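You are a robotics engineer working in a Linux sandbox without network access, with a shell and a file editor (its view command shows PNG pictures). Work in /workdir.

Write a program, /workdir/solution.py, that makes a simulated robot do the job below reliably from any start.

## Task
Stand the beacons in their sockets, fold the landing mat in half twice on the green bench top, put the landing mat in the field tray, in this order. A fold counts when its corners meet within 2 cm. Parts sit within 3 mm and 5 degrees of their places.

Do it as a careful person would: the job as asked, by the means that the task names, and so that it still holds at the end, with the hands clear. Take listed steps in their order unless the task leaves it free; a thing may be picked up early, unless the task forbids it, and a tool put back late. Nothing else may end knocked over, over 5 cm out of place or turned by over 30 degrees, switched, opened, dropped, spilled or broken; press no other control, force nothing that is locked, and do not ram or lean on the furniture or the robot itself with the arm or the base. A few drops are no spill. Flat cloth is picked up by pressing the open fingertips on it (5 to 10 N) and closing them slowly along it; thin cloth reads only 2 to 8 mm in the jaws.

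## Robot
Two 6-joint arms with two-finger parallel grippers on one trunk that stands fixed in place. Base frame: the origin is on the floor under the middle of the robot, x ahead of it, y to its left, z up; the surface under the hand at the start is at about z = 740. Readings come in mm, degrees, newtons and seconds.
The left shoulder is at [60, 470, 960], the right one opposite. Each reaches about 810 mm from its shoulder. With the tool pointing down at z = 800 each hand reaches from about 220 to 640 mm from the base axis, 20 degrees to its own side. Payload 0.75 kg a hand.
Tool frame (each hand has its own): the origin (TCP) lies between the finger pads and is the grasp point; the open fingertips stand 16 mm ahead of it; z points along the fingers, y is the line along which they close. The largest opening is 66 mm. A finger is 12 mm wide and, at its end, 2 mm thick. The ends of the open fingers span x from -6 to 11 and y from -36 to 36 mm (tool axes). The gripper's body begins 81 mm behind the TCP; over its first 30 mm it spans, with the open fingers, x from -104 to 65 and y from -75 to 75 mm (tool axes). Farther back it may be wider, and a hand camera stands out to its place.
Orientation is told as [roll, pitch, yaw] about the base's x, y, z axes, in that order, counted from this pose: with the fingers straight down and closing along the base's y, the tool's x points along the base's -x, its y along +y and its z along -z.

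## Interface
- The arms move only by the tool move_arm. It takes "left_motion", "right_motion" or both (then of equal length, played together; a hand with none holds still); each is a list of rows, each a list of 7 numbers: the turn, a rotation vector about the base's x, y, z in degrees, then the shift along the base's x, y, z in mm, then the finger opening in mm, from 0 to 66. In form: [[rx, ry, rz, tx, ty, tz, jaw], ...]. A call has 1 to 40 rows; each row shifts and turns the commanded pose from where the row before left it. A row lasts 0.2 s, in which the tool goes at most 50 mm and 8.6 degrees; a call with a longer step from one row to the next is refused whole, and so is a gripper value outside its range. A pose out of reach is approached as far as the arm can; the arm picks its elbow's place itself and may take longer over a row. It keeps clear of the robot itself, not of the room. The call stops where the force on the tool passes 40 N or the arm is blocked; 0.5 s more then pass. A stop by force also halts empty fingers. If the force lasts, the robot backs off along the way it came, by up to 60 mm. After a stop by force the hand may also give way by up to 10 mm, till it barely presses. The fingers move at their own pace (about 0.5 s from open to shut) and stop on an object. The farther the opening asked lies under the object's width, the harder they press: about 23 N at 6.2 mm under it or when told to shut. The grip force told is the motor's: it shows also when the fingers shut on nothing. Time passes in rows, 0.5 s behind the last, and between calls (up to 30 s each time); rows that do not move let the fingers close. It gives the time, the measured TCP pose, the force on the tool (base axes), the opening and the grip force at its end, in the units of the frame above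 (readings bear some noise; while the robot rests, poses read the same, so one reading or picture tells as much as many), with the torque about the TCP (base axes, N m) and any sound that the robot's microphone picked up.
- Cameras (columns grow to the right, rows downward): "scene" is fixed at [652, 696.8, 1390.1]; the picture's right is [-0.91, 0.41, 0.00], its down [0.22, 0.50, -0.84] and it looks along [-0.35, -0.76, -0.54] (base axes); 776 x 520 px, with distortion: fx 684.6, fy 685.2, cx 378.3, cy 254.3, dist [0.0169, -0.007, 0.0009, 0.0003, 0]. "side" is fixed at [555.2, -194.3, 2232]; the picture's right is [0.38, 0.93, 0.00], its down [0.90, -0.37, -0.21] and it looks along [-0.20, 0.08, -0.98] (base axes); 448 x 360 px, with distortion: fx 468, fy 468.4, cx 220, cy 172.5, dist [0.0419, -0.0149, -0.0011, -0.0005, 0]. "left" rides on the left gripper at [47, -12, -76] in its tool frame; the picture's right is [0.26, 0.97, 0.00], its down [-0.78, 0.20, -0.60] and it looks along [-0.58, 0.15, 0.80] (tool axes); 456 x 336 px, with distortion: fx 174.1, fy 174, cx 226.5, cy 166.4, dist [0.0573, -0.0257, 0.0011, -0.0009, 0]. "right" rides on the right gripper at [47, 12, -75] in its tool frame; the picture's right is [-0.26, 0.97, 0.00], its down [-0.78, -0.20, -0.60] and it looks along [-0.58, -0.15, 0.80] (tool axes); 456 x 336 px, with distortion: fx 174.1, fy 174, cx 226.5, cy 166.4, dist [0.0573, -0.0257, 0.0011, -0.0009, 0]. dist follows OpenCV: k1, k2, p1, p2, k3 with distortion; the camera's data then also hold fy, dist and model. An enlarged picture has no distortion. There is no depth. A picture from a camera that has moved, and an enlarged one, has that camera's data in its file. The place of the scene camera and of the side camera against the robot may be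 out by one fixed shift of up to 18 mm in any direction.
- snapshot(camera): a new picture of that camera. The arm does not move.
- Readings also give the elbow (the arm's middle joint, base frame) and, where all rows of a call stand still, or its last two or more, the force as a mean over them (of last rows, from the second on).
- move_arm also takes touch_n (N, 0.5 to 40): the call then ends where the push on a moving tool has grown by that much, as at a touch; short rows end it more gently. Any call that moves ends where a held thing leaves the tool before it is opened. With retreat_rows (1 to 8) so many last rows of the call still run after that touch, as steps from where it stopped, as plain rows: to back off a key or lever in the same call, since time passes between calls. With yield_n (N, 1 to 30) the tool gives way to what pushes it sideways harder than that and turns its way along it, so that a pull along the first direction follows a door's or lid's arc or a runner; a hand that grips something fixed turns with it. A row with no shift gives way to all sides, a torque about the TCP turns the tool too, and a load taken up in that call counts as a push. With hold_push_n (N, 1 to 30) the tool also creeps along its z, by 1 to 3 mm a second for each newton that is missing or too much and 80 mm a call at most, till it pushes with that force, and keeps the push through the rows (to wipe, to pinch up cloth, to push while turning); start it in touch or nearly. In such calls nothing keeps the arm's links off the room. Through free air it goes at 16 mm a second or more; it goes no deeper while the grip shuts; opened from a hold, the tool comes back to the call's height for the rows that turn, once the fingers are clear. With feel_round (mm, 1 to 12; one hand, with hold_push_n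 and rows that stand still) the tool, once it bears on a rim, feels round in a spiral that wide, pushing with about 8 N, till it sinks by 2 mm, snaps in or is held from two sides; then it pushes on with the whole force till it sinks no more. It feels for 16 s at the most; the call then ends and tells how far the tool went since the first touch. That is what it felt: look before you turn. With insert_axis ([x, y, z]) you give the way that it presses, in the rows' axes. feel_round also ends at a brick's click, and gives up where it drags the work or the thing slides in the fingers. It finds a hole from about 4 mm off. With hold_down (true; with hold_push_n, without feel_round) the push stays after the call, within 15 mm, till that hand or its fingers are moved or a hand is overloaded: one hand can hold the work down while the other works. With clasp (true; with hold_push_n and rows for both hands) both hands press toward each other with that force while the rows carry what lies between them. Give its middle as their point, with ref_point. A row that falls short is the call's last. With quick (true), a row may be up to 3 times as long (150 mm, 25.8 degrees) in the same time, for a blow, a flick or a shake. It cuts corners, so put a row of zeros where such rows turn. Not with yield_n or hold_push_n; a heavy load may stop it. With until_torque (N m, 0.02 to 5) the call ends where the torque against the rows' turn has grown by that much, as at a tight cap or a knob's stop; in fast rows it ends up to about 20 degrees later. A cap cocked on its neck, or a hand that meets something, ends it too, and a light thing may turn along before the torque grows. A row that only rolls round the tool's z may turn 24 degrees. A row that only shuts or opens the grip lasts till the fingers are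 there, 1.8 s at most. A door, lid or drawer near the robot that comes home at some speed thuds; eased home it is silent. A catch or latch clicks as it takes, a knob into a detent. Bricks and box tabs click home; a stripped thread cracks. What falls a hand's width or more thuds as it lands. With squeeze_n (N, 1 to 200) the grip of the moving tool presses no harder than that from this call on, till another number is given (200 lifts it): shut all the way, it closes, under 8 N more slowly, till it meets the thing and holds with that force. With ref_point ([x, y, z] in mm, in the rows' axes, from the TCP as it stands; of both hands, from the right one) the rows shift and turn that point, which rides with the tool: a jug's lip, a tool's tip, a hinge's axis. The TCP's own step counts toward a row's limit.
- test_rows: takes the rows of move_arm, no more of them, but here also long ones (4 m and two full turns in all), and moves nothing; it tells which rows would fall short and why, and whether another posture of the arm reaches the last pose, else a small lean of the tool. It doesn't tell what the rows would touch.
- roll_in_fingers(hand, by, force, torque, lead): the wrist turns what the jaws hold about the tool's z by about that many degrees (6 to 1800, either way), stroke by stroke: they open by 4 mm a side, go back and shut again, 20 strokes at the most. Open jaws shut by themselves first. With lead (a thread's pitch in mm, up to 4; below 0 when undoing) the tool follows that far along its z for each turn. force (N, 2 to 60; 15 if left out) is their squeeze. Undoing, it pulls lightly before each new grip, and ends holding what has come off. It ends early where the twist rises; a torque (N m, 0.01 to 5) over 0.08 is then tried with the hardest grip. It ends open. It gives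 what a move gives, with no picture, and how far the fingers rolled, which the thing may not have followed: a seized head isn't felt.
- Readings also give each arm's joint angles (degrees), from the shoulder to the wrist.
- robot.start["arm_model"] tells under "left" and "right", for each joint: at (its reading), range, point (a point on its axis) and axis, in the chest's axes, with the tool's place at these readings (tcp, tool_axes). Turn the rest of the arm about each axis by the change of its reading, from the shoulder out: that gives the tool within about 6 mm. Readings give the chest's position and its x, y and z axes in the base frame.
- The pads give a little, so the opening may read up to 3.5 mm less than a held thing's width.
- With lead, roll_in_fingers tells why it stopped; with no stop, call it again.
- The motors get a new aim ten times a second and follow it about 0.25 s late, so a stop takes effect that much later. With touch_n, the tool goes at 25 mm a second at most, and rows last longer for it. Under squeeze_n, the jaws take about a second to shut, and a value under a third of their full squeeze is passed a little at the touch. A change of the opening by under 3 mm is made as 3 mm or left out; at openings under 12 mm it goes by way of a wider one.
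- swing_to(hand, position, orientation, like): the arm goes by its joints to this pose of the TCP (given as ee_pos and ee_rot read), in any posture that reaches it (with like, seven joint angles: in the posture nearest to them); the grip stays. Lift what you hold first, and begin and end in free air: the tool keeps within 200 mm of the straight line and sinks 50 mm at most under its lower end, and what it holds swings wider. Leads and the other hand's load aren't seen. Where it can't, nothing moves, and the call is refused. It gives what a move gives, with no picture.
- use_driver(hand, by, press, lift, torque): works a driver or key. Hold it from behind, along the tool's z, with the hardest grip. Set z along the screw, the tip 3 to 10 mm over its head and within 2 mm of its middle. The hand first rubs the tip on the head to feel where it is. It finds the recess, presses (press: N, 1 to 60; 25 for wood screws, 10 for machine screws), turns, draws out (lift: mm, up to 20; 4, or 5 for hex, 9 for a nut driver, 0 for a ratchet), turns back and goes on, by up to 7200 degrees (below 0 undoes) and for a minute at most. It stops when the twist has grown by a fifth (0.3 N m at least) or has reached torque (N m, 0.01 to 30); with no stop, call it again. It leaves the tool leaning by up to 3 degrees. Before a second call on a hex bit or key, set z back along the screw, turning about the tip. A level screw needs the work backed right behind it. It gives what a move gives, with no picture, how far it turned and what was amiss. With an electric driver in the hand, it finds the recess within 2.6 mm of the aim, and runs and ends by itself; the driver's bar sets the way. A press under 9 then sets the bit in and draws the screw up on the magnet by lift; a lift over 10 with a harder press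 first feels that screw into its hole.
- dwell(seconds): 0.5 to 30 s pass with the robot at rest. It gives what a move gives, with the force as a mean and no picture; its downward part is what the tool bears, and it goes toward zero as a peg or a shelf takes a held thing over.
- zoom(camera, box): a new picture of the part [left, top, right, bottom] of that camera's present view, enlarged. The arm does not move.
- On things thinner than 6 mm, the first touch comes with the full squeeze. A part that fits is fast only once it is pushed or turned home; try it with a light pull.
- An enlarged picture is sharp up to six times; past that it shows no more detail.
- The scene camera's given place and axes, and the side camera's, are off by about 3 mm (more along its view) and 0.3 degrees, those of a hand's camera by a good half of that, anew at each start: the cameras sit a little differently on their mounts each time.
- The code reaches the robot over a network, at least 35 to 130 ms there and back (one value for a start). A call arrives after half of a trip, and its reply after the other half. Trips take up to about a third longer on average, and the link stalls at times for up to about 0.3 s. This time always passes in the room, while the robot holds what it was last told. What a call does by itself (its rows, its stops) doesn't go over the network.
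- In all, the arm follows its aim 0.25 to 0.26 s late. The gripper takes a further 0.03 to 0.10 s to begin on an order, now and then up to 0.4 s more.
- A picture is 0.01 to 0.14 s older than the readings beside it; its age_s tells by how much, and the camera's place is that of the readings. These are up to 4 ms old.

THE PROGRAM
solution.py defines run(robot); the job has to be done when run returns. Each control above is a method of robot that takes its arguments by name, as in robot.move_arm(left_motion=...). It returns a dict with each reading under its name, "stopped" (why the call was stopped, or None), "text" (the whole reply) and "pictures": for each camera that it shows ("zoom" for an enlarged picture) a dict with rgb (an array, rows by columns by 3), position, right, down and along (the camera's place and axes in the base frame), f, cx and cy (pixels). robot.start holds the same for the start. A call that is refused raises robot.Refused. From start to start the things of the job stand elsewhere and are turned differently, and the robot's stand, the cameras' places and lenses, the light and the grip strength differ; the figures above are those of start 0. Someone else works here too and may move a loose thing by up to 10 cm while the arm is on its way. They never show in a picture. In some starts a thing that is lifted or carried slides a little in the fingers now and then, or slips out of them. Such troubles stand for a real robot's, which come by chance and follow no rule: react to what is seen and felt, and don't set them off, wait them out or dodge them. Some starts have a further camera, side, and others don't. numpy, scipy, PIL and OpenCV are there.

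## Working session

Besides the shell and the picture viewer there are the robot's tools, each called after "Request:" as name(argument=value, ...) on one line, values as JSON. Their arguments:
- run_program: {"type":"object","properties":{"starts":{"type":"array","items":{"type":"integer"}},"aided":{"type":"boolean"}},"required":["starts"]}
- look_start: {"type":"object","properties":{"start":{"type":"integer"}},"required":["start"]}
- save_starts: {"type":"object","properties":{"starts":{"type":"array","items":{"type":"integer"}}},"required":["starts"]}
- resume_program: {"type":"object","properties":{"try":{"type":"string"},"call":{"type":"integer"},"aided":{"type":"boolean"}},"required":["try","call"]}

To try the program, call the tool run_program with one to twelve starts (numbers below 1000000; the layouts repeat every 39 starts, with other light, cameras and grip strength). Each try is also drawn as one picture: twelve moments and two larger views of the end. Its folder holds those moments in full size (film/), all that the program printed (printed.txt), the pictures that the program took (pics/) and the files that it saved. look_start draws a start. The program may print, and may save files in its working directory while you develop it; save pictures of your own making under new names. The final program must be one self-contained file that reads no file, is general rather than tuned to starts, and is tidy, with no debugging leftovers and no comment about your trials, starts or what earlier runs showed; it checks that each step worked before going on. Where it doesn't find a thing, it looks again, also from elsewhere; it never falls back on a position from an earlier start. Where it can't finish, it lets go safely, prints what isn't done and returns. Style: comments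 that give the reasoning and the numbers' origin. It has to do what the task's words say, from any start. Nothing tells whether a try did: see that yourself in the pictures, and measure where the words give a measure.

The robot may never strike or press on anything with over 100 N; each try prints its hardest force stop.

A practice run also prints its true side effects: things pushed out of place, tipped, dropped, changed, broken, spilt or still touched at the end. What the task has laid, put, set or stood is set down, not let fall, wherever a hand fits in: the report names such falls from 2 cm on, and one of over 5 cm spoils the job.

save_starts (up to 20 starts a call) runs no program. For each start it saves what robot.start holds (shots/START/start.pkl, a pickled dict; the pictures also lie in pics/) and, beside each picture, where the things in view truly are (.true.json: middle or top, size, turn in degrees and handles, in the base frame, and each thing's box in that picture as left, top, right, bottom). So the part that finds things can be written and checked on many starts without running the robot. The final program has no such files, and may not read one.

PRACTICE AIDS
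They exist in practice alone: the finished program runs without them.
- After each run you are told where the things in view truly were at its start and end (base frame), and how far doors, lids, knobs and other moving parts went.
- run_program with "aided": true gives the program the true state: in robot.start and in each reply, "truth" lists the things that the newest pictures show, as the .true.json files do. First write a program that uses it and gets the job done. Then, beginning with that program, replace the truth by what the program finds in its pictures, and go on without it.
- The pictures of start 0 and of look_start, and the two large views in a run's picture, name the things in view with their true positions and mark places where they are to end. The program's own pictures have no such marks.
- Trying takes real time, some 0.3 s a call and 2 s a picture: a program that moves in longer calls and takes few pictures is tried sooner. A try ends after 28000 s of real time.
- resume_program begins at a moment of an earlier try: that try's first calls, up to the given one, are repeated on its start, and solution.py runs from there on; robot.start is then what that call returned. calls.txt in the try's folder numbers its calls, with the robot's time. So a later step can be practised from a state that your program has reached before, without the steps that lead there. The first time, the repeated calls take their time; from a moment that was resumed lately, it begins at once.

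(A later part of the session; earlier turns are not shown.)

Request:
run_program(starts=[1,17,3,6,7,20,11,14,16,19,24,33], aided=true)

```text
start 1: the program ran to its end; ended at 260 s after 258 calls; force stops 0; side effects: none; picture: runs/042_start1/film.png
truly, at the start (base frame, mm): landing beacon middle [468.0, -121.0, 769.0], turned 71.0 degrees; landing beacon middle [392.0, -150.0, 769.0], turned -169.0 degrees; landing beacon middle [476.0, -273.0, 769.0], turned -33.0 degrees; landing mat middle [494.0, 86.0, 746.0], its own corners [[301.0, 219.0, 740.0], [343.0, -115.0, 753.0], [621.0, 99.0, 741.0], [659.0, 259.0, 740.0]], 81% lying open; green bench top top [548.0, -120.0, 740.0], turned -90.0 degrees; field tray top [426.0, -445.0, 744.0], turned -90.0 degrees; field tray middle [399.0, -445.0, 754.0], turned -90.0 degrees
truly, at the end (base frame, mm): landing beacon middle [276.0, -421.0, 773.0], turned 64.0 degrees; landing beacon middle [265.0, -492.0, 773.0], turned -176.0 degrees; landing beacon middle [254.0, -564.0, 773.0], turned -41.0 degrees; landing mat middle [398.0, -468.0, 752.0], its own corners [[332.0, -406.0, 748.0], [335.0, -413.0, 752.0], [328.0, -425.0, 744.0], [352.0, -412.0, 748.0]], 15% lying open; green bench top top [548.0, -120.0, 740.0], turned -90.0 degrees; field tray top [416.0, -515.0, 744.0], turned -99.0 degrees; field tray middle [389.0, -511.0, 754.0], turned -99.0 degrees

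start 17: the program ran to its end; ended at 275 s after 244 calls; force stops 0; side effects: none; picture: runs/042_start17/film.png
truly, at the start (base frame, mm): landing beacon middle [424.0, -99.0, 769.0], turned 54.0 degrees; landing beacon middle [465.0, -223.0, 769.0], turned 15.0 degrees; landing beacon middle [271.0, -117.0, 769.0], turned -71.0 degrees; landing mat middle [494.0, 101.0, 746.0], its own corners [[324.0, 262.0, 740.0], [314.0, -74.0, 753.0], [621.0, 95.0, 741.0], [683.0, 245.0, 740.0]], 81% lying open; green bench top top [548.0, -120.0, 740.0], turned -90.0 degrees; field tray top [426.0, -445.0, 744.0], turned -90.0 degrees; field tray middle [399.0, -445.0, 754.0], turned -90.0 degrees
truly, at the end (base frame, mm): landing beacon middle [275.0, -375.0, 773.0], turned 58.0 degrees; landing beacon middle [275.0, -519.0, 773.0], turned 15.0 degrees; landing beacon middle [275.0, -446.0, 773.0], turned -72.0 degrees; landing mat middle [437.0, -496.0, 754.0], its own corners [[370.0, -431.0, 749.0], [396.0, -426.0, 761.0], [482.0, -554.0, 783.0], [387.0, -424.0, 744.0]], 16% lying open; green bench top top [548.0, -120.0, 740.0], turned -90.0 degrees; field tray top [428.0, -446.0, 744.0], turned -90.0 degrees; field tray middle [401.0, -446.0, 754.0], turned -90.0 degrees

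start 3: the program ran to its end; ended at 265 s after 254 calls; force stops 0; side effects: none; picture: runs/042_start3/film.png
truly, at the start (base frame, mm): landing beacon middle [329.0, -92.0, 770.0], turned -7.0 degrees; landing beacon middle [402.0, -257.0, 769.0], turned 87.0 degrees; landing beacon middle [287.0, -202.0, 769.0], turned 90.0 degrees; landing mat middle [461.0, 110.0, 746.0], its own corners [[249.0, 216.0, 740.0], [343.0, -113.0, 740.0], [581.0, 135.0, 741.0], [598.0, 306.0, 740.0]], 84% lying open; green bench top top [548.0, -120.0, 740.0], turned -90.0 degrees; field tray top [426.0, -445.0, 744.0], turned -90.0 degrees; field tray middle [399.0, -445.0, 754.0], turned -90.0 degrees
truly, at the end (base frame, mm): landing beacon middle [276.0, -366.0, 773.0], turned -8.0 degrees; landing beacon middle [272.0, -508.0, 773.0], turned 88.0 degrees; landing beacon middle [274.0, -438.0, 773.0], turned 88.0 degrees; landing mat middle [403.0, -490.0, 751.0], its own corners [[348.0, -437.0, 745.0], [345.0, -444.0, 754.0], [339.0, -455.0, 760.0], [341.0, -433.0, 744.0]], 15% lying open; green bench top top [548.0, -120.0, 740.0], turned -90.0 degrees; field tray top [427.0, -440.0, 744.0], turned -91.0 degrees; field tray middle [400.0, -440.0, 754.0], turned -91.0 degrees

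start 6: the program ran to its end; ended at 290 s after 277 calls; force stops 0; side effects: none; picture: runs/042_start6/film.png
truly, at the start (base frame, mm): landing beacon middle [551.0, -129.0, 769.0], turned 43.0 degrees; landing beacon middle [634.0, -231.0, 769.0], turned -40.0 degrees; landing beacon middle [537.0, -257.0, 769.0], turned 158.0 degrees; landing mat middle [409.0, 155.0, 746.0], its own corners [[208.0, 274.0, 740.0], [273.0, -57.0, 751.0], [534.0, 176.0, 741.0], [562.0, 339.0, 740.0]], 82% lying open; green bench top top [548.0, -120.0, 740.0], turned -90.0 degrees; field tray top [426.0, -445.0, 744.0], turned -90.0 degrees; field tray middle [399.0, -445.0, 754.0], turned -90.0 degrees
truly, at the end (base frame, mm): landing beacon middle [274.0, -379.0, 773.0], turned 44.0 degrees; landing beacon middle [275.0, -451.0, 773.0], turned -60.0 degrees; landing beacon middle [276.0, -523.0, 773.0], turned 160.0 degrees; landing mat middle [422.0, -504.0, 751.0], its own corners [[361.0, -450.0, 745.0], [380.0, -432.0, 745.0], [369.0, -453.0, 769.0], [362.0, -457.0, 744.0]], 14% lying open; green bench top top [548.0, -120.0, 740.0], turned -90.0 degrees; field tray top [428.0, -449.0, 744.0], turned -89.0 degrees; field tray middle [401.0, -450.0, 754.0], turned -89.0 degrees

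start 7: the program ran to its end; ended at 272 s after 261 calls; force stops 0; side effects: none; picture: runs/042_start7/film.png
truly, at the start (base frame, mm): landing beacon middle [272.0, -239.0, 769.0], turned 27.0 degrees; landing beacon middle [366.0, -99.0, 769.0], turned -70.0 degrees; landing beacon middle [423.0, -178.0, 769.0], turned 81.0 degrees; landing mat middle [480.0, 147.0, 746.0], its own corners [[300.0, 297.0, 740.0], [312.0, -40.0, 753.0], [608.0, 149.0, 741.0], [660.0, 304.0, 740.0]], 81% lying open; green bench top top [548.0, -120.0, 740.0], turned -90.0 degrees; field tray top [426.0, -445.0, 744.0], turned -90.0 degrees; field tray middle [399.0, -445.0, 754.0], turned -90.0 degrees
truly, at the end (base frame, mm): landing beacon middle [273.0, -516.0, 773.0], turned 26.0 degrees; landing beacon middle [273.0, -372.0, 773.0], turned -74.0 degrees; landing beacon middle [273.0, -444.0, 773.0], turned 80.0 degrees; landing mat middle [418.0, -498.0, 752.0], its own corners [[371.0, -434.0, 744.0], [354.0, -445.0, 754.0], [365.0, -450.0, 759.0], [339.0, -454.0, 746.0]], 16% lying open; green bench top top [548.0, -120.0, 740.0], turned -90.0 degrees; field tray top [426.0, -445.0, 744.0], turned -90.0 degrees; field tray middle [399.0, -445.0, 754.0], turned -90.0 degrees
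Trying again: the beacon is no longer where it stood

start 20: the program ran to its end; ended at 292 s after 302 calls; force stops 4, the hardest at 79 N; side effects: none; picture: runs/042_start20/film.png
truly, at the start (base frame, mm): landing beacon middle [581.0, -246.0, 769.0], turned 111.0 degrees; landing beacon middle [480.0, -294.0, 769.0], turned 92.0 degrees; landing beacon middle [421.0, -218.0, 769.0], turned 106.0 degrees; landing mat middle [477.0, 102.0, 746.0], its own corners [[311.0, 267.0, 740.0], [294.0, -69.0, 752.0], [604.0, 93.0, 741.0], [670.0, 243.0, 740.0]], 82% lying open; green bench top top [548.0, -170.0, 740.0], turned -90.0 degrees; field tray top [426.0, -495.0, 744.0], turned -90.0 degrees; field tray middle [399.0, -495.0, 754.0], turned -90.0 degrees
truly, at the end (base frame, mm): landing beacon middle [271.0, -421.0, 773.0], turned 112.0 degrees; landing beacon middle [271.0, -565.0, 773.0], turned 92.0 degrees; landing beacon middle [270.0, -493.0, 773.0], turned 106.0 degrees; landing mat middle [391.0, -534.0, 751.0], its own corners [[332.0, -470.0, 745.0], [344.0, -477.0, 769.0], [351.0, -558.0, 758.0], [366.0, -456.0, 745.0]], 16% lying open; green bench top top [548.0, -170.0, 740.0], turned -90.0 degrees; field tray top [424.0, -494.0, 744.0], turned -90.0 degrees; field tray middle [397.0, -494.0, 754.0], turned -90.0 degrees

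start 11: the program ran to its end; ended at 253 s after 258 calls; force stops 0; side effects: none; picture: runs/042_start11/film.png
truly, at the start (base frame, mm): landing beacon middle [335.0, -239.0, 769.0], turned 69.0 degrees; landing beacon middle [434.0, -226.0, 769.0], turned 67.0 degrees; landing beacon middle [502.0, -154.0, 769.0], turned 67.0 degrees; landing mat middle [448.0, 129.0, 746.0], its own corners [[281.0, 293.0, 740.0], [266.0, -44.0, 751.0], [574.0, 120.0, 741.0], [640.0, 271.0, 740.0]], 82% lying open; green bench top top [548.0, -120.0, 740.0], turned -90.0 degrees; field tray top [426.0, -445.0, 744.0], turned -90.0 degrees; field tray middle [399.0, -445.0, 754.0], turned -90.0 degrees
truly, at the end (base frame, mm): landing beacon middle [273.0, -517.0, 773.0], turned 70.0 degrees; landing beacon middle [273.0, -445.0, 773.0], turned 68.0 degrees; landing beacon middle [273.0, -372.0, 773.0], turned 67.0 degrees; landing mat middle [390.0, -481.0, 750.0], its own corners [[332.0, -431.0, 745.0], [334.0, -419.0, 757.0], [323.0, -447.0, 749.0], [324.0, -434.0, 744.0]], 17% lying open; green bench top top [548.0, -120.0, 740.0], turned -90.0 degrees; field tray top [426.0, -445.0, 744.0], turned -90.0 degrees; field tray middle [399.0, -445.0, 754.0], turned -90.0 degrees

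start 14: the program ran to its end; ended at 240 s after 250 calls; force stops 0; side effects: none; picture: runs/042_start14/film.png
truly, at the start (base frame, mm): landing beacon middle [407.0, -307.0, 769.0], turned -122.0 degrees; landing beacon middle [339.0, -234.0, 769.0], turned -28.0 degrees; landing beacon middle [316.0, -157.0, 769.0], turned 126.0 degrees; landing mat middle [469.0, 65.0, 746.0], its own corners [[307.0, 235.0, 740.0], [281.0, -102.0, 751.0], [596.0, 51.0, 741.0], [665.0, 204.0, 740.0]], 82% lying open; green bench top top [548.0, -170.0, 740.0], turned -90.0 degrees; field tray top [426.0, -495.0, 744.0], turned -90.0 degrees; field tray middle [399.0, -495.0, 754.0], turned -90.0 degrees
truly, at the end (base frame, mm): landing beacon middle [272.0, -554.0, 773.0], turned -122.0 degrees; landing beacon middle [274.0, -483.0, 773.0], turned -15.0 degrees; landing beacon middle [276.0, -411.0, 773.0], turned 125.0 degrees; landing mat middle [394.0, -520.0, 751.0], its own corners [[363.0, -450.0, 750.0], [349.0, -469.0, 755.0], [338.0, -466.0, 744.0], [365.0, -471.0, 744.0]], 16% lying open; green bench top top [548.0, -170.0, 740.0], turned -90.0 degrees; field tray top [427.0, -487.0, 744.0], turned -92.0 degrees; field tray middle [400.0, -486.0, 754.0], turned -92.0 degrees

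start 16: the program ran to its end; ended at 243 s after 252 calls; force stops 0; side effects: none; picture: runs/042_start16/film.png
truly, at the start (base frame, mm): landing beacon middle [328.0, -244.0, 769.0], turned -168.0 degrees; landing beacon middle [367.0, -95.0, 769.0], turned 20.0 degrees; landing beacon middle [492.0, -114.0, 769.0], turned 45.0 degrees; landing mat middle [456.0, 183.0, 746.0], its own corners [[251.0, 296.0, 740.0], [327.0, -33.0, 752.0], [581.0, 209.0, 741.0], [603.0, 371.0, 740.0]], 82% lying open; green bench top top [548.0, -120.0, 740.0], turned -90.0 degrees; field tray top [426.0, -445.0, 744.0], turned -90.0 degrees; field tray middle [399.0, -445.0, 754.0], turned -90.0 degrees
truly, at the end (base frame, mm): landing beacon middle [272.0, -506.0, 773.0], turned -168.0 degrees; landing beacon middle [274.0, -434.0, 773.0], turned 15.0 degrees; landing beacon middle [276.0, -362.0, 773.0], turned 44.0 degrees; landing mat middle [394.0, -467.0, 751.0], its own corners [[321.0, -412.0, 744.0], [334.0, -420.0, 762.0], [325.0, -427.0, 765.0], [345.0, -406.0, 745.0]], 17% lying open; green bench top top [548.0, -120.0, 740.0], turned -90.0 degrees; field tray top [427.0, -438.0, 744.0], turned -91.0 degrees; field tray middle [400.0, -437.0, 754.0], turned -91.0 degrees

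start 19: the program ran to its end; ended at 264 s after 267 calls; force stops 0; side effects: none; picture: runs/042_start19/film.png
truly, at the start (base frame, mm): landing beacon middle [316.0, -177.0, 769.0], turned -125.0 degrees; landing beacon middle [485.0, -252.0, 769.0], turned 173.0 degrees; landing beacon middle [488.0, -166.0, 769.0], turned -165.0 degrees; landing mat middle [478.0, 93.0, 746.0], its own corners [[282.0, 221.0, 740.0], [333.0, -113.0, 753.0], [604.0, 109.0, 741.0], [638.0, 269.0, 740.0]], 81% lying open; green bench top top [548.0, -120.0, 740.0], turned -90.0 degrees; field tray top [426.0, -445.0, 744.0], turned -90.0 degrees; field tray middle [399.0, -445.0, 754.0], turned -90.0 degrees
truly, at the end (base frame, mm): landing beacon middle [273.0, -517.0, 773.0], turned -125.0 degrees; landing beacon middle [274.0, -445.0, 773.0], turned 162.0 degrees; landing beacon middle [274.0, -372.0, 773.0], turned -164.0 degrees; landing mat middle [406.0, -494.0, 750.0], its own corners [[371.0, -410.0, 745.0], [346.0, -433.0, 755.0], [353.0, -539.0, 759.0], [370.0, -414.0, 747.0]], 17% lying open; green bench top top [548.0, -120.0, 740.0], turned -90.0 degrees; field tray top [427.0, -445.0, 744.0], turned -90.0 degrees; field tray middle [400.0, -445.0, 754.0], turned -90.0 degrees

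start 24: the program ran to its end; ended at 273 s after 252 calls; force stops 0; side effects: none; picture: runs/042_start24/film.png
truly, at the start (base frame, mm): landing beacon middle [364.0, -251.0, 769.0], turned 166.0 degrees; landing beacon middle [421.0, -139.0, 769.0], turned 14.0 degrees; landing beacon middle [504.0, -220.0, 769.0], turned 31.0 degrees; landing mat middle [472.0, 88.0, 746.0], its own corners [[341.0, 282.0, 740.0], [258.0, -44.0, 752.0], [594.0, 55.0, 741.0], [688.0, 189.0, 740.0]], 81% lying open; green bench top top [548.0, -120.0, 740.0], turned -90.0 degrees; field tray top [426.0, -445.0, 744.0], turned -90.0 degrees; field tray middle [399.0, -445.0, 754.0], turned -90.0 degrees
truly, at the end (base frame, mm): landing beacon middle [272.0, -515.0, 773.0], turned 169.0 degrees; landing beacon middle [272.0, -371.0, 773.0], turned 15.0 degrees; landing beacon middle [271.0, -444.0, 773.0], turned 37.0 degrees; landing mat middle [401.0, -497.0, 751.0], its own corners [[334.0, -432.0, 745.0], [353.0, -435.0, 759.0], [357.0, -535.0, 751.0], [344.0, -440.0, 744.0]], 17% lying open; green bench top top [548.0, -120.0, 740.0], turned -90.0 degrees; field tray top [424.0, -444.0, 744.0], turned -90.0 degrees; field tray middle [397.0, -444.0, 754.0], turned -90.0 degrees

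start 33: the program ran to its end; ended at 263 s after 254 calls; force stops 0; side effects: none; picture: runs/042_start33/film.png
truly, at the start (base frame, mm): landing beacon middle [564.0, -150.0, 769.0], turned -107.0 degrees; landing beacon middle [364.0, -136.0, 769.0], turned 24.0 degrees; landing beacon middle [494.0, -253.0, 769.0], turned 145.0 degrees; landing mat middle [409.0, 142.0, 746.0], its own corners [[268.0, 329.0, 740.0], [203.0, -2.0, 751.0], [533.0, 114.0, 741.0], [620.0, 254.0, 740.0]], 81% lying open; green bench top top [548.0, -120.0, 740.0], turned -90.0 degrees; field tray top [426.0, -445.0, 744.0], turned -90.0 degrees; field tray middle [399.0, -445.0, 754.0], turned -90.0 degrees
truly, at the end (base frame, mm): landing beacon middle [272.0, -383.0, 773.0], turned -103.0 degrees; landing beacon middle [274.0, -455.0, 773.0], turned 24.0 degrees; landing beacon middle [276.0, -527.0, 773.0], turned 148.0 degrees; landing mat middle [401.0, -489.0, 751.0], its own corners [[347.0, -431.0, 744.0], [359.0, -436.0, 751.0], [348.0, -436.0, 750.0], [333.0, -448.0, 744.0]], 17% lying open; green bench top top [548.0, -120.0, 740.0], turned -90.0 degrees; field tray top [427.0, -451.0, 744.0], turned -89.0 degrees; field tray middle [400.0, -452.0, 754.0], turned -89.0 degrees
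```

```bash
cd /workdir && cat src/60_fold.py && ls runs | tail -15
```

```text
# ---------------------------------------------------------------- steps 2 and 3: the mat

OPEN_EDGE = 318.0      # x of the strip's open edge: a hand that leans there clears the robot's stand
MIDLINE = 68.0         # y of the strip's middle: both hands reach its right end
DRAWN = -180.0         # y to which the left hand can draw that end


class Folding:
    """Spreads the mat, folds it twice and takes it to the tray. The mat lies rumpled, with a
    corner turned over, so it is first hung up by its near edge and laid down flat."""

    def __init__(self, rig, room):
        self.rig, self.room = rig, room
        self.pincher = Pincher(rig, room)

    def look(self, *region):
        self.rig.park()
        mat = self.room.look_at_mat(*region)
        if mat.outline is None:
            raise Trouble("the mat was not found")
        return mat

    def move(self, poses, **options):
        """Carry the mat through a list of poses of both hands."""
        self.rig.follow({side: [pose[side] for pose in poses] for side in poses[0]}, again=2, **options)
        self.check(poses[0])

    def check(self, sides):
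        if any(self.rig.opening(side) < CLOTH for side in sides):
            raise Trouble("the mat slipped out of the fingers")

    # ---- spreading

    @staticmethod
    def near_holds(mat):
        corners = sorted(sorted(mat.corners(), key=lambda c: c.tip[0])[:2], key=lambda c: -c.tip[1])
        return {side: Hold(c.tip, way(heading_of(c.inward) - 45 * OUTWARD[side]),
                           way(heading_of(c.inward) + 45 * OUTWARD[side]), jaws={'left': 56.0, 'right': 48.0}[side]).within_reach(side)
                for side, c in zip(SIDES, corners)}

    def slide(self, side, point, by):
        """Draw the mat over the bench by a fingertip pressed on it."""
        rig = self.rig
        point, by = at_height(point, BENCH + 1), at_height(by, 0)
        farthest = max(point, point + by, key=lambda p: norm(p - SHOULDER[side]))
        pose = tips_at(point, reaching(side, farthest, tool_axes(heading_of(point + by / 2 - SHOULDER[side]))).R)
        rig.go({side: pose.shifted(100 * UP)}, step=48.0, jaws={side: 14})
        rig.hand_view(side, self.room.marks)
        for height in (45, 16):
            rig.go({side: pose.shifted(height * UP)})
        rig.hold_still([side], 10, hold_push_n=4, insert_axis=DOWN)
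        start = rig.pose(side)
        rig.go({side: start.shifted(by)}, step=10.0, hold_push_n=4, insert_axis=DOWN)
        self.room.forget_mat()
        say('SLIDE', rnd(point), rnd(by), 'went', rnd(rig.pose(side).p - start.p), 'z', rnd(rig.tips(side)[2] - BENCH, 1))  #DEV
        rig.rise([side], 80, 30.0)

    def draw_clear(self, mat, holds, lack):
        """Draw the mat away from the robot's stand by its far side; pushing would crease it."""
        far = sorted(sorted(mat.corners(), key=lambda c: c.tip[0])[2:], key=lambda c: -c.tip[1])
        point = far[0].tip + 85 * unit(far[1].tip - far[0].tip) + 26 * unit(holds["left"].tip - far[0].tip)
        pull = unit(sum(max(lack[side], 0) * unit(point - holds[side].tip) for side in SIDES))
        self.slide("left", point, pull * (max(lack.values()) + 22) / pull[0])

    def take_near_edge(self):
        for _ in range(4):
            mat = self.look()
            holds = self.near_holds(mat)
            lack = {side: 9 - stand_clearance(hold.pose()) for side, hold in holds.items()}
            if max(lack.values()) < 0:
                return self.pincher.take(holds)
            self.draw_clear(mat, holds, lack)
        raise Trouble("the mat lies too close to the robot")

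    @staticmethod
    def abreast(span, y, x, height):
        """Both hands side by side, `span` apart, as they hold the mat's full width."""
        return {side: reaching(side, np.array([x, y + out * span / 2, BENCH + height]), tool_axes(-90 * out))
                for side, out in OUTWARD.items()}

    def carry(self, span, y, points, step):
        self.move([self.abreast(span, y, *point) for point in points], step=step)

    def spread(self, span):
        """Hang the mat up, far out, and draw it toward the robot so that it lands edge first."""
        rig = self.rig
        self.move([{side: rig.pose(side).shifted([30, 0, 130]) for side in SIDES}], step=30.0)
        self.move([self.abreast(span - 20, 60, 420, 290), self.abreast(span - 10, 10, 490, 365), self.abreast(span, 10, 590, 355)], step=30.0)
        rig.hold_still(SIDES, 5)
        self.carry(span, 10, ((487, 275), (390, 210), (290, 125)), 25.0)

    # ---- folding

    def let_go(self, jaws):
        self.rig.set_jaws(dict.fromkeys(SIDES, jaws))
        self.rig.rise(SIDES, 90, 20.0)

    def fold_once(self):
        rig = self.rig
        holds = self.take_near_edge()
        span = MAT - sum(hold.inset for hold in holds.values()) - 3
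        self.spread(span)
        self.move([self.abreast(span, 10, 255, 240), self.abreast(span, 0, 235, 345), self.abreast(span, MIDLINE, 228, 340)], step=20.0)
        if DEV['brush']:
            dev_state(rig, 'HANG0')  #DEV
            self.carry(span, MIDLINE, ((520, 268),), 25.0)
            dev_state(rig, 'BRUSH')  #DEV
            self.carry(span, MIDLINE, ((520, 345), (300, 350), (228, 340)), 30.0)
        rig.hold_still(SIDES, 7)
        dev_state(rig, 'HANG1')  #DEV
        self.carry(span, MIDLINE, ((331, 260), (428, 195), (505, 135), (OPEN_EDGE + 249, 118)), 25.0)
        dev_state(rig, 'HALF', (230, -150), (420, 280))  #DEV
        targets = {side: np.array([OPEN_EDGE, MIDLINE + out * (MAT / 2 - 5)]) for side, out in OUTWARD.items()}
        tabs = {side: hold.inset for side, hold in holds.items()}
        half = (MAT - holds["left"].bite) / 2

        def over(back, height):
            edge = targets["left"] - targets["right"]
            along, extra = unit(edge), max(0.0, norm(edge) - sum(tabs.values()) - span - 3) / 2
            return {side: reaching(side, at_height(targets[side] - out * (tabs[side] + extra) * along - back * left_of(along), BENCH + height),
                                   tool_axes(heading_of(-out * along))) for side, out in OUTWARD.items()}

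        def arc(angle):
            forward, height = (half - 14) * way(angle)
            return half - forward, height

        for points, radius in (((arc(100), arc(80)), 115), ((arc(50),), 45), (((40, 58),), 22), (((22, 32),), 22), (((15, 18),), 16)):
            self.move([over(*point) for point in points], step=22.0)
            for side, out in OUTWARD.items():
                tip = corner_near(rig.hand_view(side)[0], targets[side], np.array([-1.0, out]), radius)
                targets[side] = targets[side] if tip is None else tip
                say('AIM', side, tip is not None, rnd(targets[side]), 'nearest true', rnd(own()[3 if out > 0 else 2, :2] - targets[side]), 'upper', rnd(own()[0 if out > 0 else 1] - [*rig.tips(side)[:2], 0]))  #DEV
        self.move([over(1, 10)])
        rig.settle(over(0, 8), within=2.5, degrees=2, tries=2)
        dev_state(rig, 'BEFORE', hands=SIDES)  #DEV
        self.let_go(12)

    def end_holds(self, pair, crease, lengthwise):
        """The strip is only 155 mm wide, so the hands stand one behind the other on its end and lean
        apart, by as little as leaves room between them."""
        across = -left_of(lengthwise)

        def holds(left, right):
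            return {"left": Hold(pair, across, lengthwise, DEV['inset2'], left, WIDE - 1, outside=2.0, anchored=DEV['anchor']),
                    "right": Hold(crease, across, lengthwise, -INSET, right, WIDE - 1, outside=2.0, anchored=DEV['anchor'])}

        def margin(holds):
            poses = {side: hold.pose() for side, hold in holds.items()}
            return min(gap_between(*poses.values()) - 6, stand_clearance(poses["left"]),
                       *(reach_to_spare(*item) for item in poses.items()), 14)

        leans = sorted(itertools.product(range(16, 41, 4), range(4, -25, -4)), key=lambda pair: norm(np.array(pair)))
        holds = max((holds(*pair) for pair in leans), key=margin)
        say('F2 holds', rnd([h.edge for h in holds.values()]), [h.lean for h in holds.values()], 'gap', rnd(gap_between(holds["left"].pose(), holds["right"].pose())), 'spare', rnd([reach_to_spare(s, holds[s].pose()) for s in SIDES]), 'stand', rnd(stand_clearance(holds['left'].pose())))  #DEV
        return holds

    def fold_again(self, strip):
        """The right hand cannot reach the strip's left end, so the strip is first drawn to the right.
        Returns the way from the new crease to the corners."""
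        rig = self.rig
        corners = sorted((c.tip for c in strip.corners()), key=lambda p: p[1])
        (pair, crease), (target, other) = (sorted(end, key=lambda p: p[0]) for end in (corners[:2], corners[2:]))
        lengthwise, slant = unit(target + other - pair - crease), heading_of(other - target)
        holds = self.end_holds(pair, crease, lengthwise)
        rig.go({side: hold.pose(130).shifted([0, 110 * OUTWARD[side], 0]) for side, hold in holds.items()}, step=48.0)
        DEV['down'] = True  #DEV
        holds = self.pincher.take(holds)
        DEV['down'] = False  #DEV
        hold, grip = holds["left"], rig.tips("left")[:2]
        apart = 0.985 * (rig.tips("right")[:2] - grip)

        def both(point, height):
            return {side: reaching(side, at_height(point + apart * (side == "right"), BENCH + height),
                                   tool_axes(heading_of(hold.along), holds[side].lean), sideways=True) for side in SIDES}

        drawn = grip + (DRAWN - grip[1]) / lengthwise[1] * lengthwise
        self.move([both((grip + drawn) / 2, 60), both(drawn, 145)], step=20.0)
        dev_state(rig, 'DRAWN', (230, -40), (560, 140))  #DEV
        target = target + ((drawn - target) @ lengthwise + 235) * lengthwise
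        outward = lengthwise - hold.along
        seen = (corner_near(rig.fixed_view(name, box(target - 110, target + 110)), target, outward, 75) for name in rig.fixed)
        target, radius = next(((tip, 30) for tip in seen if tip is not None), (target, 60))
        say('AIM2 fixed', radius, rnd(target), 'true', rnd(own()[[0, 3], :2] - target))  #DEV
        apart = norm(apart) * way(heading_of(hold.along) + np.clip(wrap(slant - heading_of(hold.along)), -8, 8))
        half = (MAT - 8 - hold.bite) / 2

        def over(back, height):
            return both(target + (hold.inset + 2) * hold.along - back * lengthwise, height)

        def arc(angle):
            forward, height = (half - 14) * way(angle)
            return half - forward, height

        for points in ((arc(105), arc(80), arc(50)), ((42, 58),), ((26, 32),)):
            self.move([over(*point) for point in points], step=22.0)
            view, fit = rig.hand_view("left")
            tip = corner_near(view, target, outward, radius)
            target, radius = (target, radius) if tip is None else (tip, 20)
            say('AIM2', tip is not None, rnd(target), 'true', rnd(np.c_[own()[[0, 3], :2] - target, own()[[0, 3], 2]]), 'held', rnd(own()[[1, 2]] - (rig.tips('left') - [0, 0, 740])))  #DEV
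        self.move([over(DEV['flop'] + 3, 17)], step=18.0)
        rig.settle(over(DEV['flop'], 12), within=2.5, degrees=2, tries=2)
        self.check(SIDES)
        dev_state(rig, 'BEFORE2', hands=['left']); say('  rel B', rnd(own() - [*target, 0]), 'tips', rnd([rig.tips(s) - [*target, 740] for s in SIDES])); DEV['B'] = target  #DEV
        rig.set_jaws(dict.fromkeys(SIDES, 14))
        rig.go({side: rig.pose(side).shifted(-42 * unit(rig.pose(side).R[:, 2] * [0, 1, 1])) for side in SIDES}, step=15.0)
        rig.rise(SIDES, 90, 20.0)
        rig.go({side: rig.pose(side).shifted([0, 120 * OUTWARD[side], 40]) for side in SIDES}, step=48.0)
        return lengthwise

    # ---- into the tray

    def stow(self, packet, lengthwise):
        """Taken deep by its last crease, the packet is bound like a book: it trails over the bench
        and the tray's rim with its layers in place."""
        rig, room = self.rig, self.room
        near, far = sorted(sorted((c.tip for c in packet.corners()), key=lambda p: p @ lengthwise)[:2], key=lambda p: p[0])
        square = heading_of(lengthwise) - 90
        along = way(square + np.clip(wrap(heading_of(far - near) - square), -10, 10))
        middle = (near + far) / 2
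        middle = middle + (packet.middle - middle) @ along * along
        room.look_at_tray()
        hold = Hold(middle, along, left_of(along), 0.0, jaws=DEV['sjaws'], tilt=1.0, outside=3.0, anchored=DEV['sanchor']).within_reach("right")
        DEV['down'] = True  #DEV
        self.pincher.take({"right": hold}, level=False)
        dev_state(rig, 'TAKEN', hands=['right']); report('S0=')  #DEV
        tray, grip = room.tray, rig.tips("right")[:2]
        axes = np.array([tray.ahead, left_of(tray.ahead)])
        start, end = axes @ (grip - tray.middle), -80.0
        lane = np.clip(start[0], -22, 22)
        trailer, poses = grip + 110 * hold.inward, []
        lefts = np.linspace(start[1], end, 24)[1:]
        for left in lefts:
            point = tray.middle + np.array([np.interp(left, (130, start[1]), (lane, start[0])), left]) @ axes
            trailer = point + 110 * unit(trailer - point)
            height = np.interp(left, (end, 0, 150, 230), (22, 50, 50, 20))
            poses.append({"right": reaching("right", at_height(point, BENCH + height), tool_axes(heading_of(trailer - point) - 90))})
        k = int((lefts > 200).sum())  #DEV
        self.move(poses[:k], step=20.0); dev_state(rig, 'RIM'); report('S1='); poses = poses[k:]  #DEV
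        self.move(poses, step=20.0)
        rig.settle({"right": poses[-1]["right"].shifted(-8 * UP)}, within=3, degrees=2)
        dev_state(rig, 'THERE'); report('S2=')  #DEV
        rig.set_jaws({"right": 22})
        rig.rise(["right"], 90, 20.0)
041_start33
041_start6
041_start7
042_start1
042_start11
042_start14
042_start16
042_start17
042_start19
042_start20
042_start24
042_start3
042_start33
042_start6
042_start7
```

```bash
cd /workdir && cat src/50_pinch.py && cat dev/e30.py
```

```text
# ---------------------------------------------------------------- taking hold of cloth

PINCH_JAWS = 46.0      # narrower pinches only push the cloth together; wider ones crease more of it
OUTSIDE = 4.0          # the outer finger stands on the bench, this far off the edge
INSET = 13.0           # from a corner along its edge: the whole 12 mm finger stays on the cloth
CLOTH = 0.3            # held cloth reads 0.6 mm or more, empty jaws read 0
PUSH = 8.0             # the task's 5 to 10 N
INNER_BEARS = 0.17     # N m: the push on a fingertip 23 mm off the middle gives 0.2 and more


class Hold(NamedTuple):
    """A pinch across an edge of the cloth, `inset` from a corner's tip (0: no corner is near).
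    The hand looks along the edge, and comes down with its outer finger lower by `tilt`."""
    tip: np.ndarray
    along: np.ndarray
    inward: np.ndarray
    inset: float = INSET
    lean: float = 0.0
    jaws: float = PINCH_JAWS
    tilt: float = 3.5
    floor: float = BENCH
    on_edge: bool = True
    outside: float = OUTSIDE
    anchored: bool = False

    @property
    def edge(self):
        return self.tip + self.inset * self.along

    @property
    def bite(self):
        """The length of cloth that the pinch takes up."""
        return self.jaws - self.outside

    @property
    def axis(self):
        """Turning about this lowers the inner finger."""
        return at_height(left_of(self.inward), 0)

    def pose(self, height=0.0, more_tilt=0.0):
        middle = self.edge + self.on_edge * (self.jaws / 2 - self.outside) * self.inward
        R = turn(-(self.tilt + more_tilt) * self.axis) @ tool_axes(heading_of(self.along), self.lean)
        behind = 0.01 * max(self.lean, 0) * max(height - 12, 0)      # a leaning hand's camera looks far ahead
        return tips_at(at_height(middle - behind * self.along, self.floor + height), R)

    def closing_rows(self):
        """The first 24 mm go slowly, until the cloth has buckled. Anchored, the hand moves along as
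        the fingers close, so that the inner one stands still and keeps the layers from sliding."""
        jaws = np.r_[self.jaws - np.arange(0, 24, 4), np.linspace(self.jaws - 24, 0, 4), 0, 0]
        return [(np.zeros(3), at_height(self.anchored * (jaw - following) / 2 * self.inward, 0), jaw)
                for jaw, following in zip(jaws, jaws[1:])]

    def within_reach(self, side):
        """The same pinch with the least lean that lets the arm get there."""
        return min((self._replace(lean=lean) for lean in range(-40, 46, 5)),
                   key=lambda hold: abs(hold.lean) + 20 * max(0, 18 - reach_to_spare(side, hold.pose())))


def corner_near(view, guess, outward, radius):
    """The point of the mat's outline near `guess` that lies farthest `outward`; None if the
    picture doesn't show one with bench round it."""
    plan = Plan([view], guess - 150, guess + 150)
    outline = Mat(plan).outline
    if outline is None or not (norm(outline - guess) < radius).any():
        return None
    near = outline[norm(outline - guess) < radius]
    tip = near[(near @ outward).argmax()].astype(float)
    save_plan('corner', plan, [outline], [guess, tip]); say('  corner d%d' % DEV['n'], rnd(tip), 'was', rnd(guess))  #DEV
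    seen = plan.at(morph(plan.known, cv2.MORPH_ERODE, 3), [tip])[0] > 0.5
    return tip if seen and norm(tip - guess) < radius - 3 else None


def edge_near(view, hold):
    """The hold, shifted so that its outer finger just misses the outermost layer."""
    plan = Plan([view], hold.edge - 110, hold.edge + 110)
    outline = Mat(plan).outline
    if outline is None or not hold.on_edge:
        return hold
    save_plan('edge', plan, [outline], [hold.edge])  #DEV
    across, along = (outline - hold.edge) @ hold.inward, (outline - hold.edge) @ hold.along
    near = (np.abs(along) < 9) & (np.abs(across) < 25) & (plan.at(morph(plan.known, cv2.MORPH_ERODE, 3), outline) > 0.5)
    if near.sum() < 8:
        return hold
    say('  edge d%d off %.1f' % (DEV['n'], np.percentile(across[near], 20)))  #DEV
    return hold._replace(tip=hold.tip + np.percentile(across[near], 20) * hold.inward)


class Pincher:
    """Pinches edges of the mat with one hand or with both at once."""

    def __init__(self, rig, room):
        self.rig, self.room = rig, room

    def pinch(self, holds, level=True):
        rig = self.rig
        holds = self.come_down(holds)
        self.level(holds) if level else self.press(holds, 3.0)
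        if DEV.get('down'): brief(rig, 'DOWN', list(holds)[0])  #DEV
        rig.play({side: hold.closing_rows() for side, hold in holds.items()},
                 hold_push_n=PUSH if level else 3.0, insert_axis=DOWN)
        if DEV.get('down'): brief(rig, 'SHUT %.1f' % rig.opening(list(holds)[0]), list(holds)[0])  #DEV
        self.room.forget_mat()
        return holds

    def take(self, holds, level=True):
        """Pinch and ease off the bench. Returns the holds, with the insets as they came out."""
        rig, taken = self.rig, {}
        for attempt in range(3):
            wanted = self.pinch({side: hold for side, hold in holds.items() if side not in taken}, level or attempt > 0)
            insets = {side: (rig.tips(side)[:2] - hold.tip) @ hold.along for side, hold in wanted.items()}
            weak = [side for side in wanted if rig.readings[side + "_finger_force"] < 12]
            if weak:      # the gripper stopped at the first touch
                rig.play({side: [(np.zeros(3), np.zeros(3), jaw) for jaw in (3.5, 0.0)] for side in weak})
            rig.rise(wanted, 20, 12.0)
            say('PINCH', [(s, rig.opening(s), rig.readings[s + '_finger_force'], rnd(insets[s]), rnd(rig.tips(s))) for s in wanted])  #DEV
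            taken.update({side: hold._replace(inset=insets[side]) for side, hold in wanted.items()
                          if rig.opening(side) > CLOTH})
            if len(taken) == len(holds):
                return taken
            holds = {**holds, **wanted}
        raise Trouble("the mat could not be pinched")

    def come_down(self, holds):
        """Close in on the edges by the hands' own pictures. The hands only sink and untilt, since
        the joints' friction shifts a hand whenever it reverses."""
        rig, room = self.rig, self.room
        rig.rise(holds, 70)
        rig.go({side: hold.pose(80, 2) for side, hold in holds.items()}, step=48.0,
               jaws={side: hold.jaws for side, hold in holds.items()}, squeeze_n=20)
        for side, hold in holds.items():
            view = rig.hand_view(side, room.marks)[0]
            tip = corner_near(view, hold.tip, -np.sign(hold.inset) * hold.along - hold.inward, 60) if hold.inset else None
            holds[side] = edge_near(view, hold) if tip is None else hold._replace(tip=tip)
        rig.go({side: hold.pose(45, 2) for side, hold in holds.items()})
        holds = {side: edge_near(rig.hand_view(side, room.marks)[0], hold) for side, hold in holds.items()}
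        for height, tilt in ((28, 1.5), (20, 1.0), (15, 0.5), (12, 0.0)):
            rig.go({side: hold.pose(height, tilt) for side, hold in holds.items()})
        if any(norm(rig.pose(side).p - hold.pose(12).p) > 25 for side, hold in holds.items()):
            raise Trouble("a hand did not get to the mat")
        return holds

    def press(self, sides, push=PUSH):
        """The soft arm needs some 25 mm of creep to cross the gap and build up the push."""
        rig = self.rig
        for _ in range(3):
            if not rig.hold_still(sides, 13, hold_push_n=push, hold_down=True, insert_axis=DOWN):
                break

    def level(self, holds):
        """A pinch needs both fingertips down, which takes the closing line level within a degree;
        the readings don't tell it that well. So each hand lands on its outer finger and rolls
        until the torque shows that the inner one bears."""
        rig = self.rig
        self.press(holds)
        rolls, rolled = dict.fromkeys(holds, 0.7), dict.fromkeys(holds, 0)
        for _ in range(18):
            rig.play({side: [(rolls[side] * hold.axis, np.zeros(3), hold.jaws)] + [(np.zeros(3), np.zeros(3), hold.jaws)] * 2
                      for side, hold in holds.items()}, hold_push_n=PUSH, hold_down=True, insert_axis=DOWN)
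            for side, hold in holds.items():
                bears = np.array(rig.readings[side + "_torque"]) @ hold.axis < -INNER_BEARS
                DEV.setdefault('T' + side, []).append((rnd(np.degrees(np.arcsin(rig.pose(side).R[:, 2] @ at_height(hold.inward, 0))), 1), rnd(100 * np.array(rig.readings[side + "_torque"]) @ hold.axis)))  #DEV
                if rolls[side] < 0:
                    rolls[side] = 0.7
                elif rolls[side] and bears:      # at the very first step it may have borne all along
                    rolls[side] = 0.0 if rolled[side] else -3.5
                rolled[side] += 1
            if not any(rolls.values()):
                break
        for side in holds:      # the touch also tells the hand's true height
            say('  LEVEL', side, 'z', rnd(rig.tips(side)[2] - BENCH, 1), 'off', rnd((rig.tips(side)[:2] - holds[side].edge) @ holds[side].inward - holds[side].on_edge * (holds[side].jaws / 2 - holds[side].outside), 1), DEV.pop('T' + side))  #DEV
            rig.error[side] = rig.error[side].shifted((holds[side].floor - rig.tips(side)[2]) * UP)
STARTS = [1, 17, 3, 6, 7, 20, 11, 14, 16, 19, 24, 33]
def run(robot):
    try: job(robot)
    except Trouble as t: say('GAVE UP', t); print('GAVE UP', t)
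def job(robot):
    n = STARTS.index(which(robot)); DEV['quiet'] = True
    DEV['brush'] = n % 2 == 0; DEV['anchor'] = n // 2 % 2 == 0; DEV['inset2'] = 24.0; DEV['flop'] = 7
    DEV['sjaws'] = (56.0, 44.0)[n // 6]; DEV['sanchor'] = n % 3 != 0
    say('VAR', *('%s=%s' % (k, DEV[k]) for k in ('brush', 'anchor', 'sjaws', 'sanchor')))
    rig = Rig(robot); room = Room(rig); room.survey(); set_frame(room, room.look_at_mat())
    Beacons(rig, room).run(); say('BEACONS done', rig.readings['clock'])
    f = Folding(rig, room)
    f.fold_once()
    strip = f.look((200, -190), (580, 330)); t = own(); dev_state(rig, 'F1', (270, -140), (510, 270))
    say('FOLD1 err', rnd(t[0] - t[3]), rnd(t[1] - t[2]), 'open', opened())
    lengthwise = f.fold_again(strip)
    packet = f.look((200, -260), (580, 200)); c = packet.middle; dev_state(rig, 'F2', c - 120, c + 120); report('F2='); say('  rel B', rnd(own() - [*DEV['B'], 0]))
    f.stow(packet, lengthwise); c = room.tray.middle
    rig.park(); dev_state(rig, 'IN', c - 140, c + 140); report('IN=')
```

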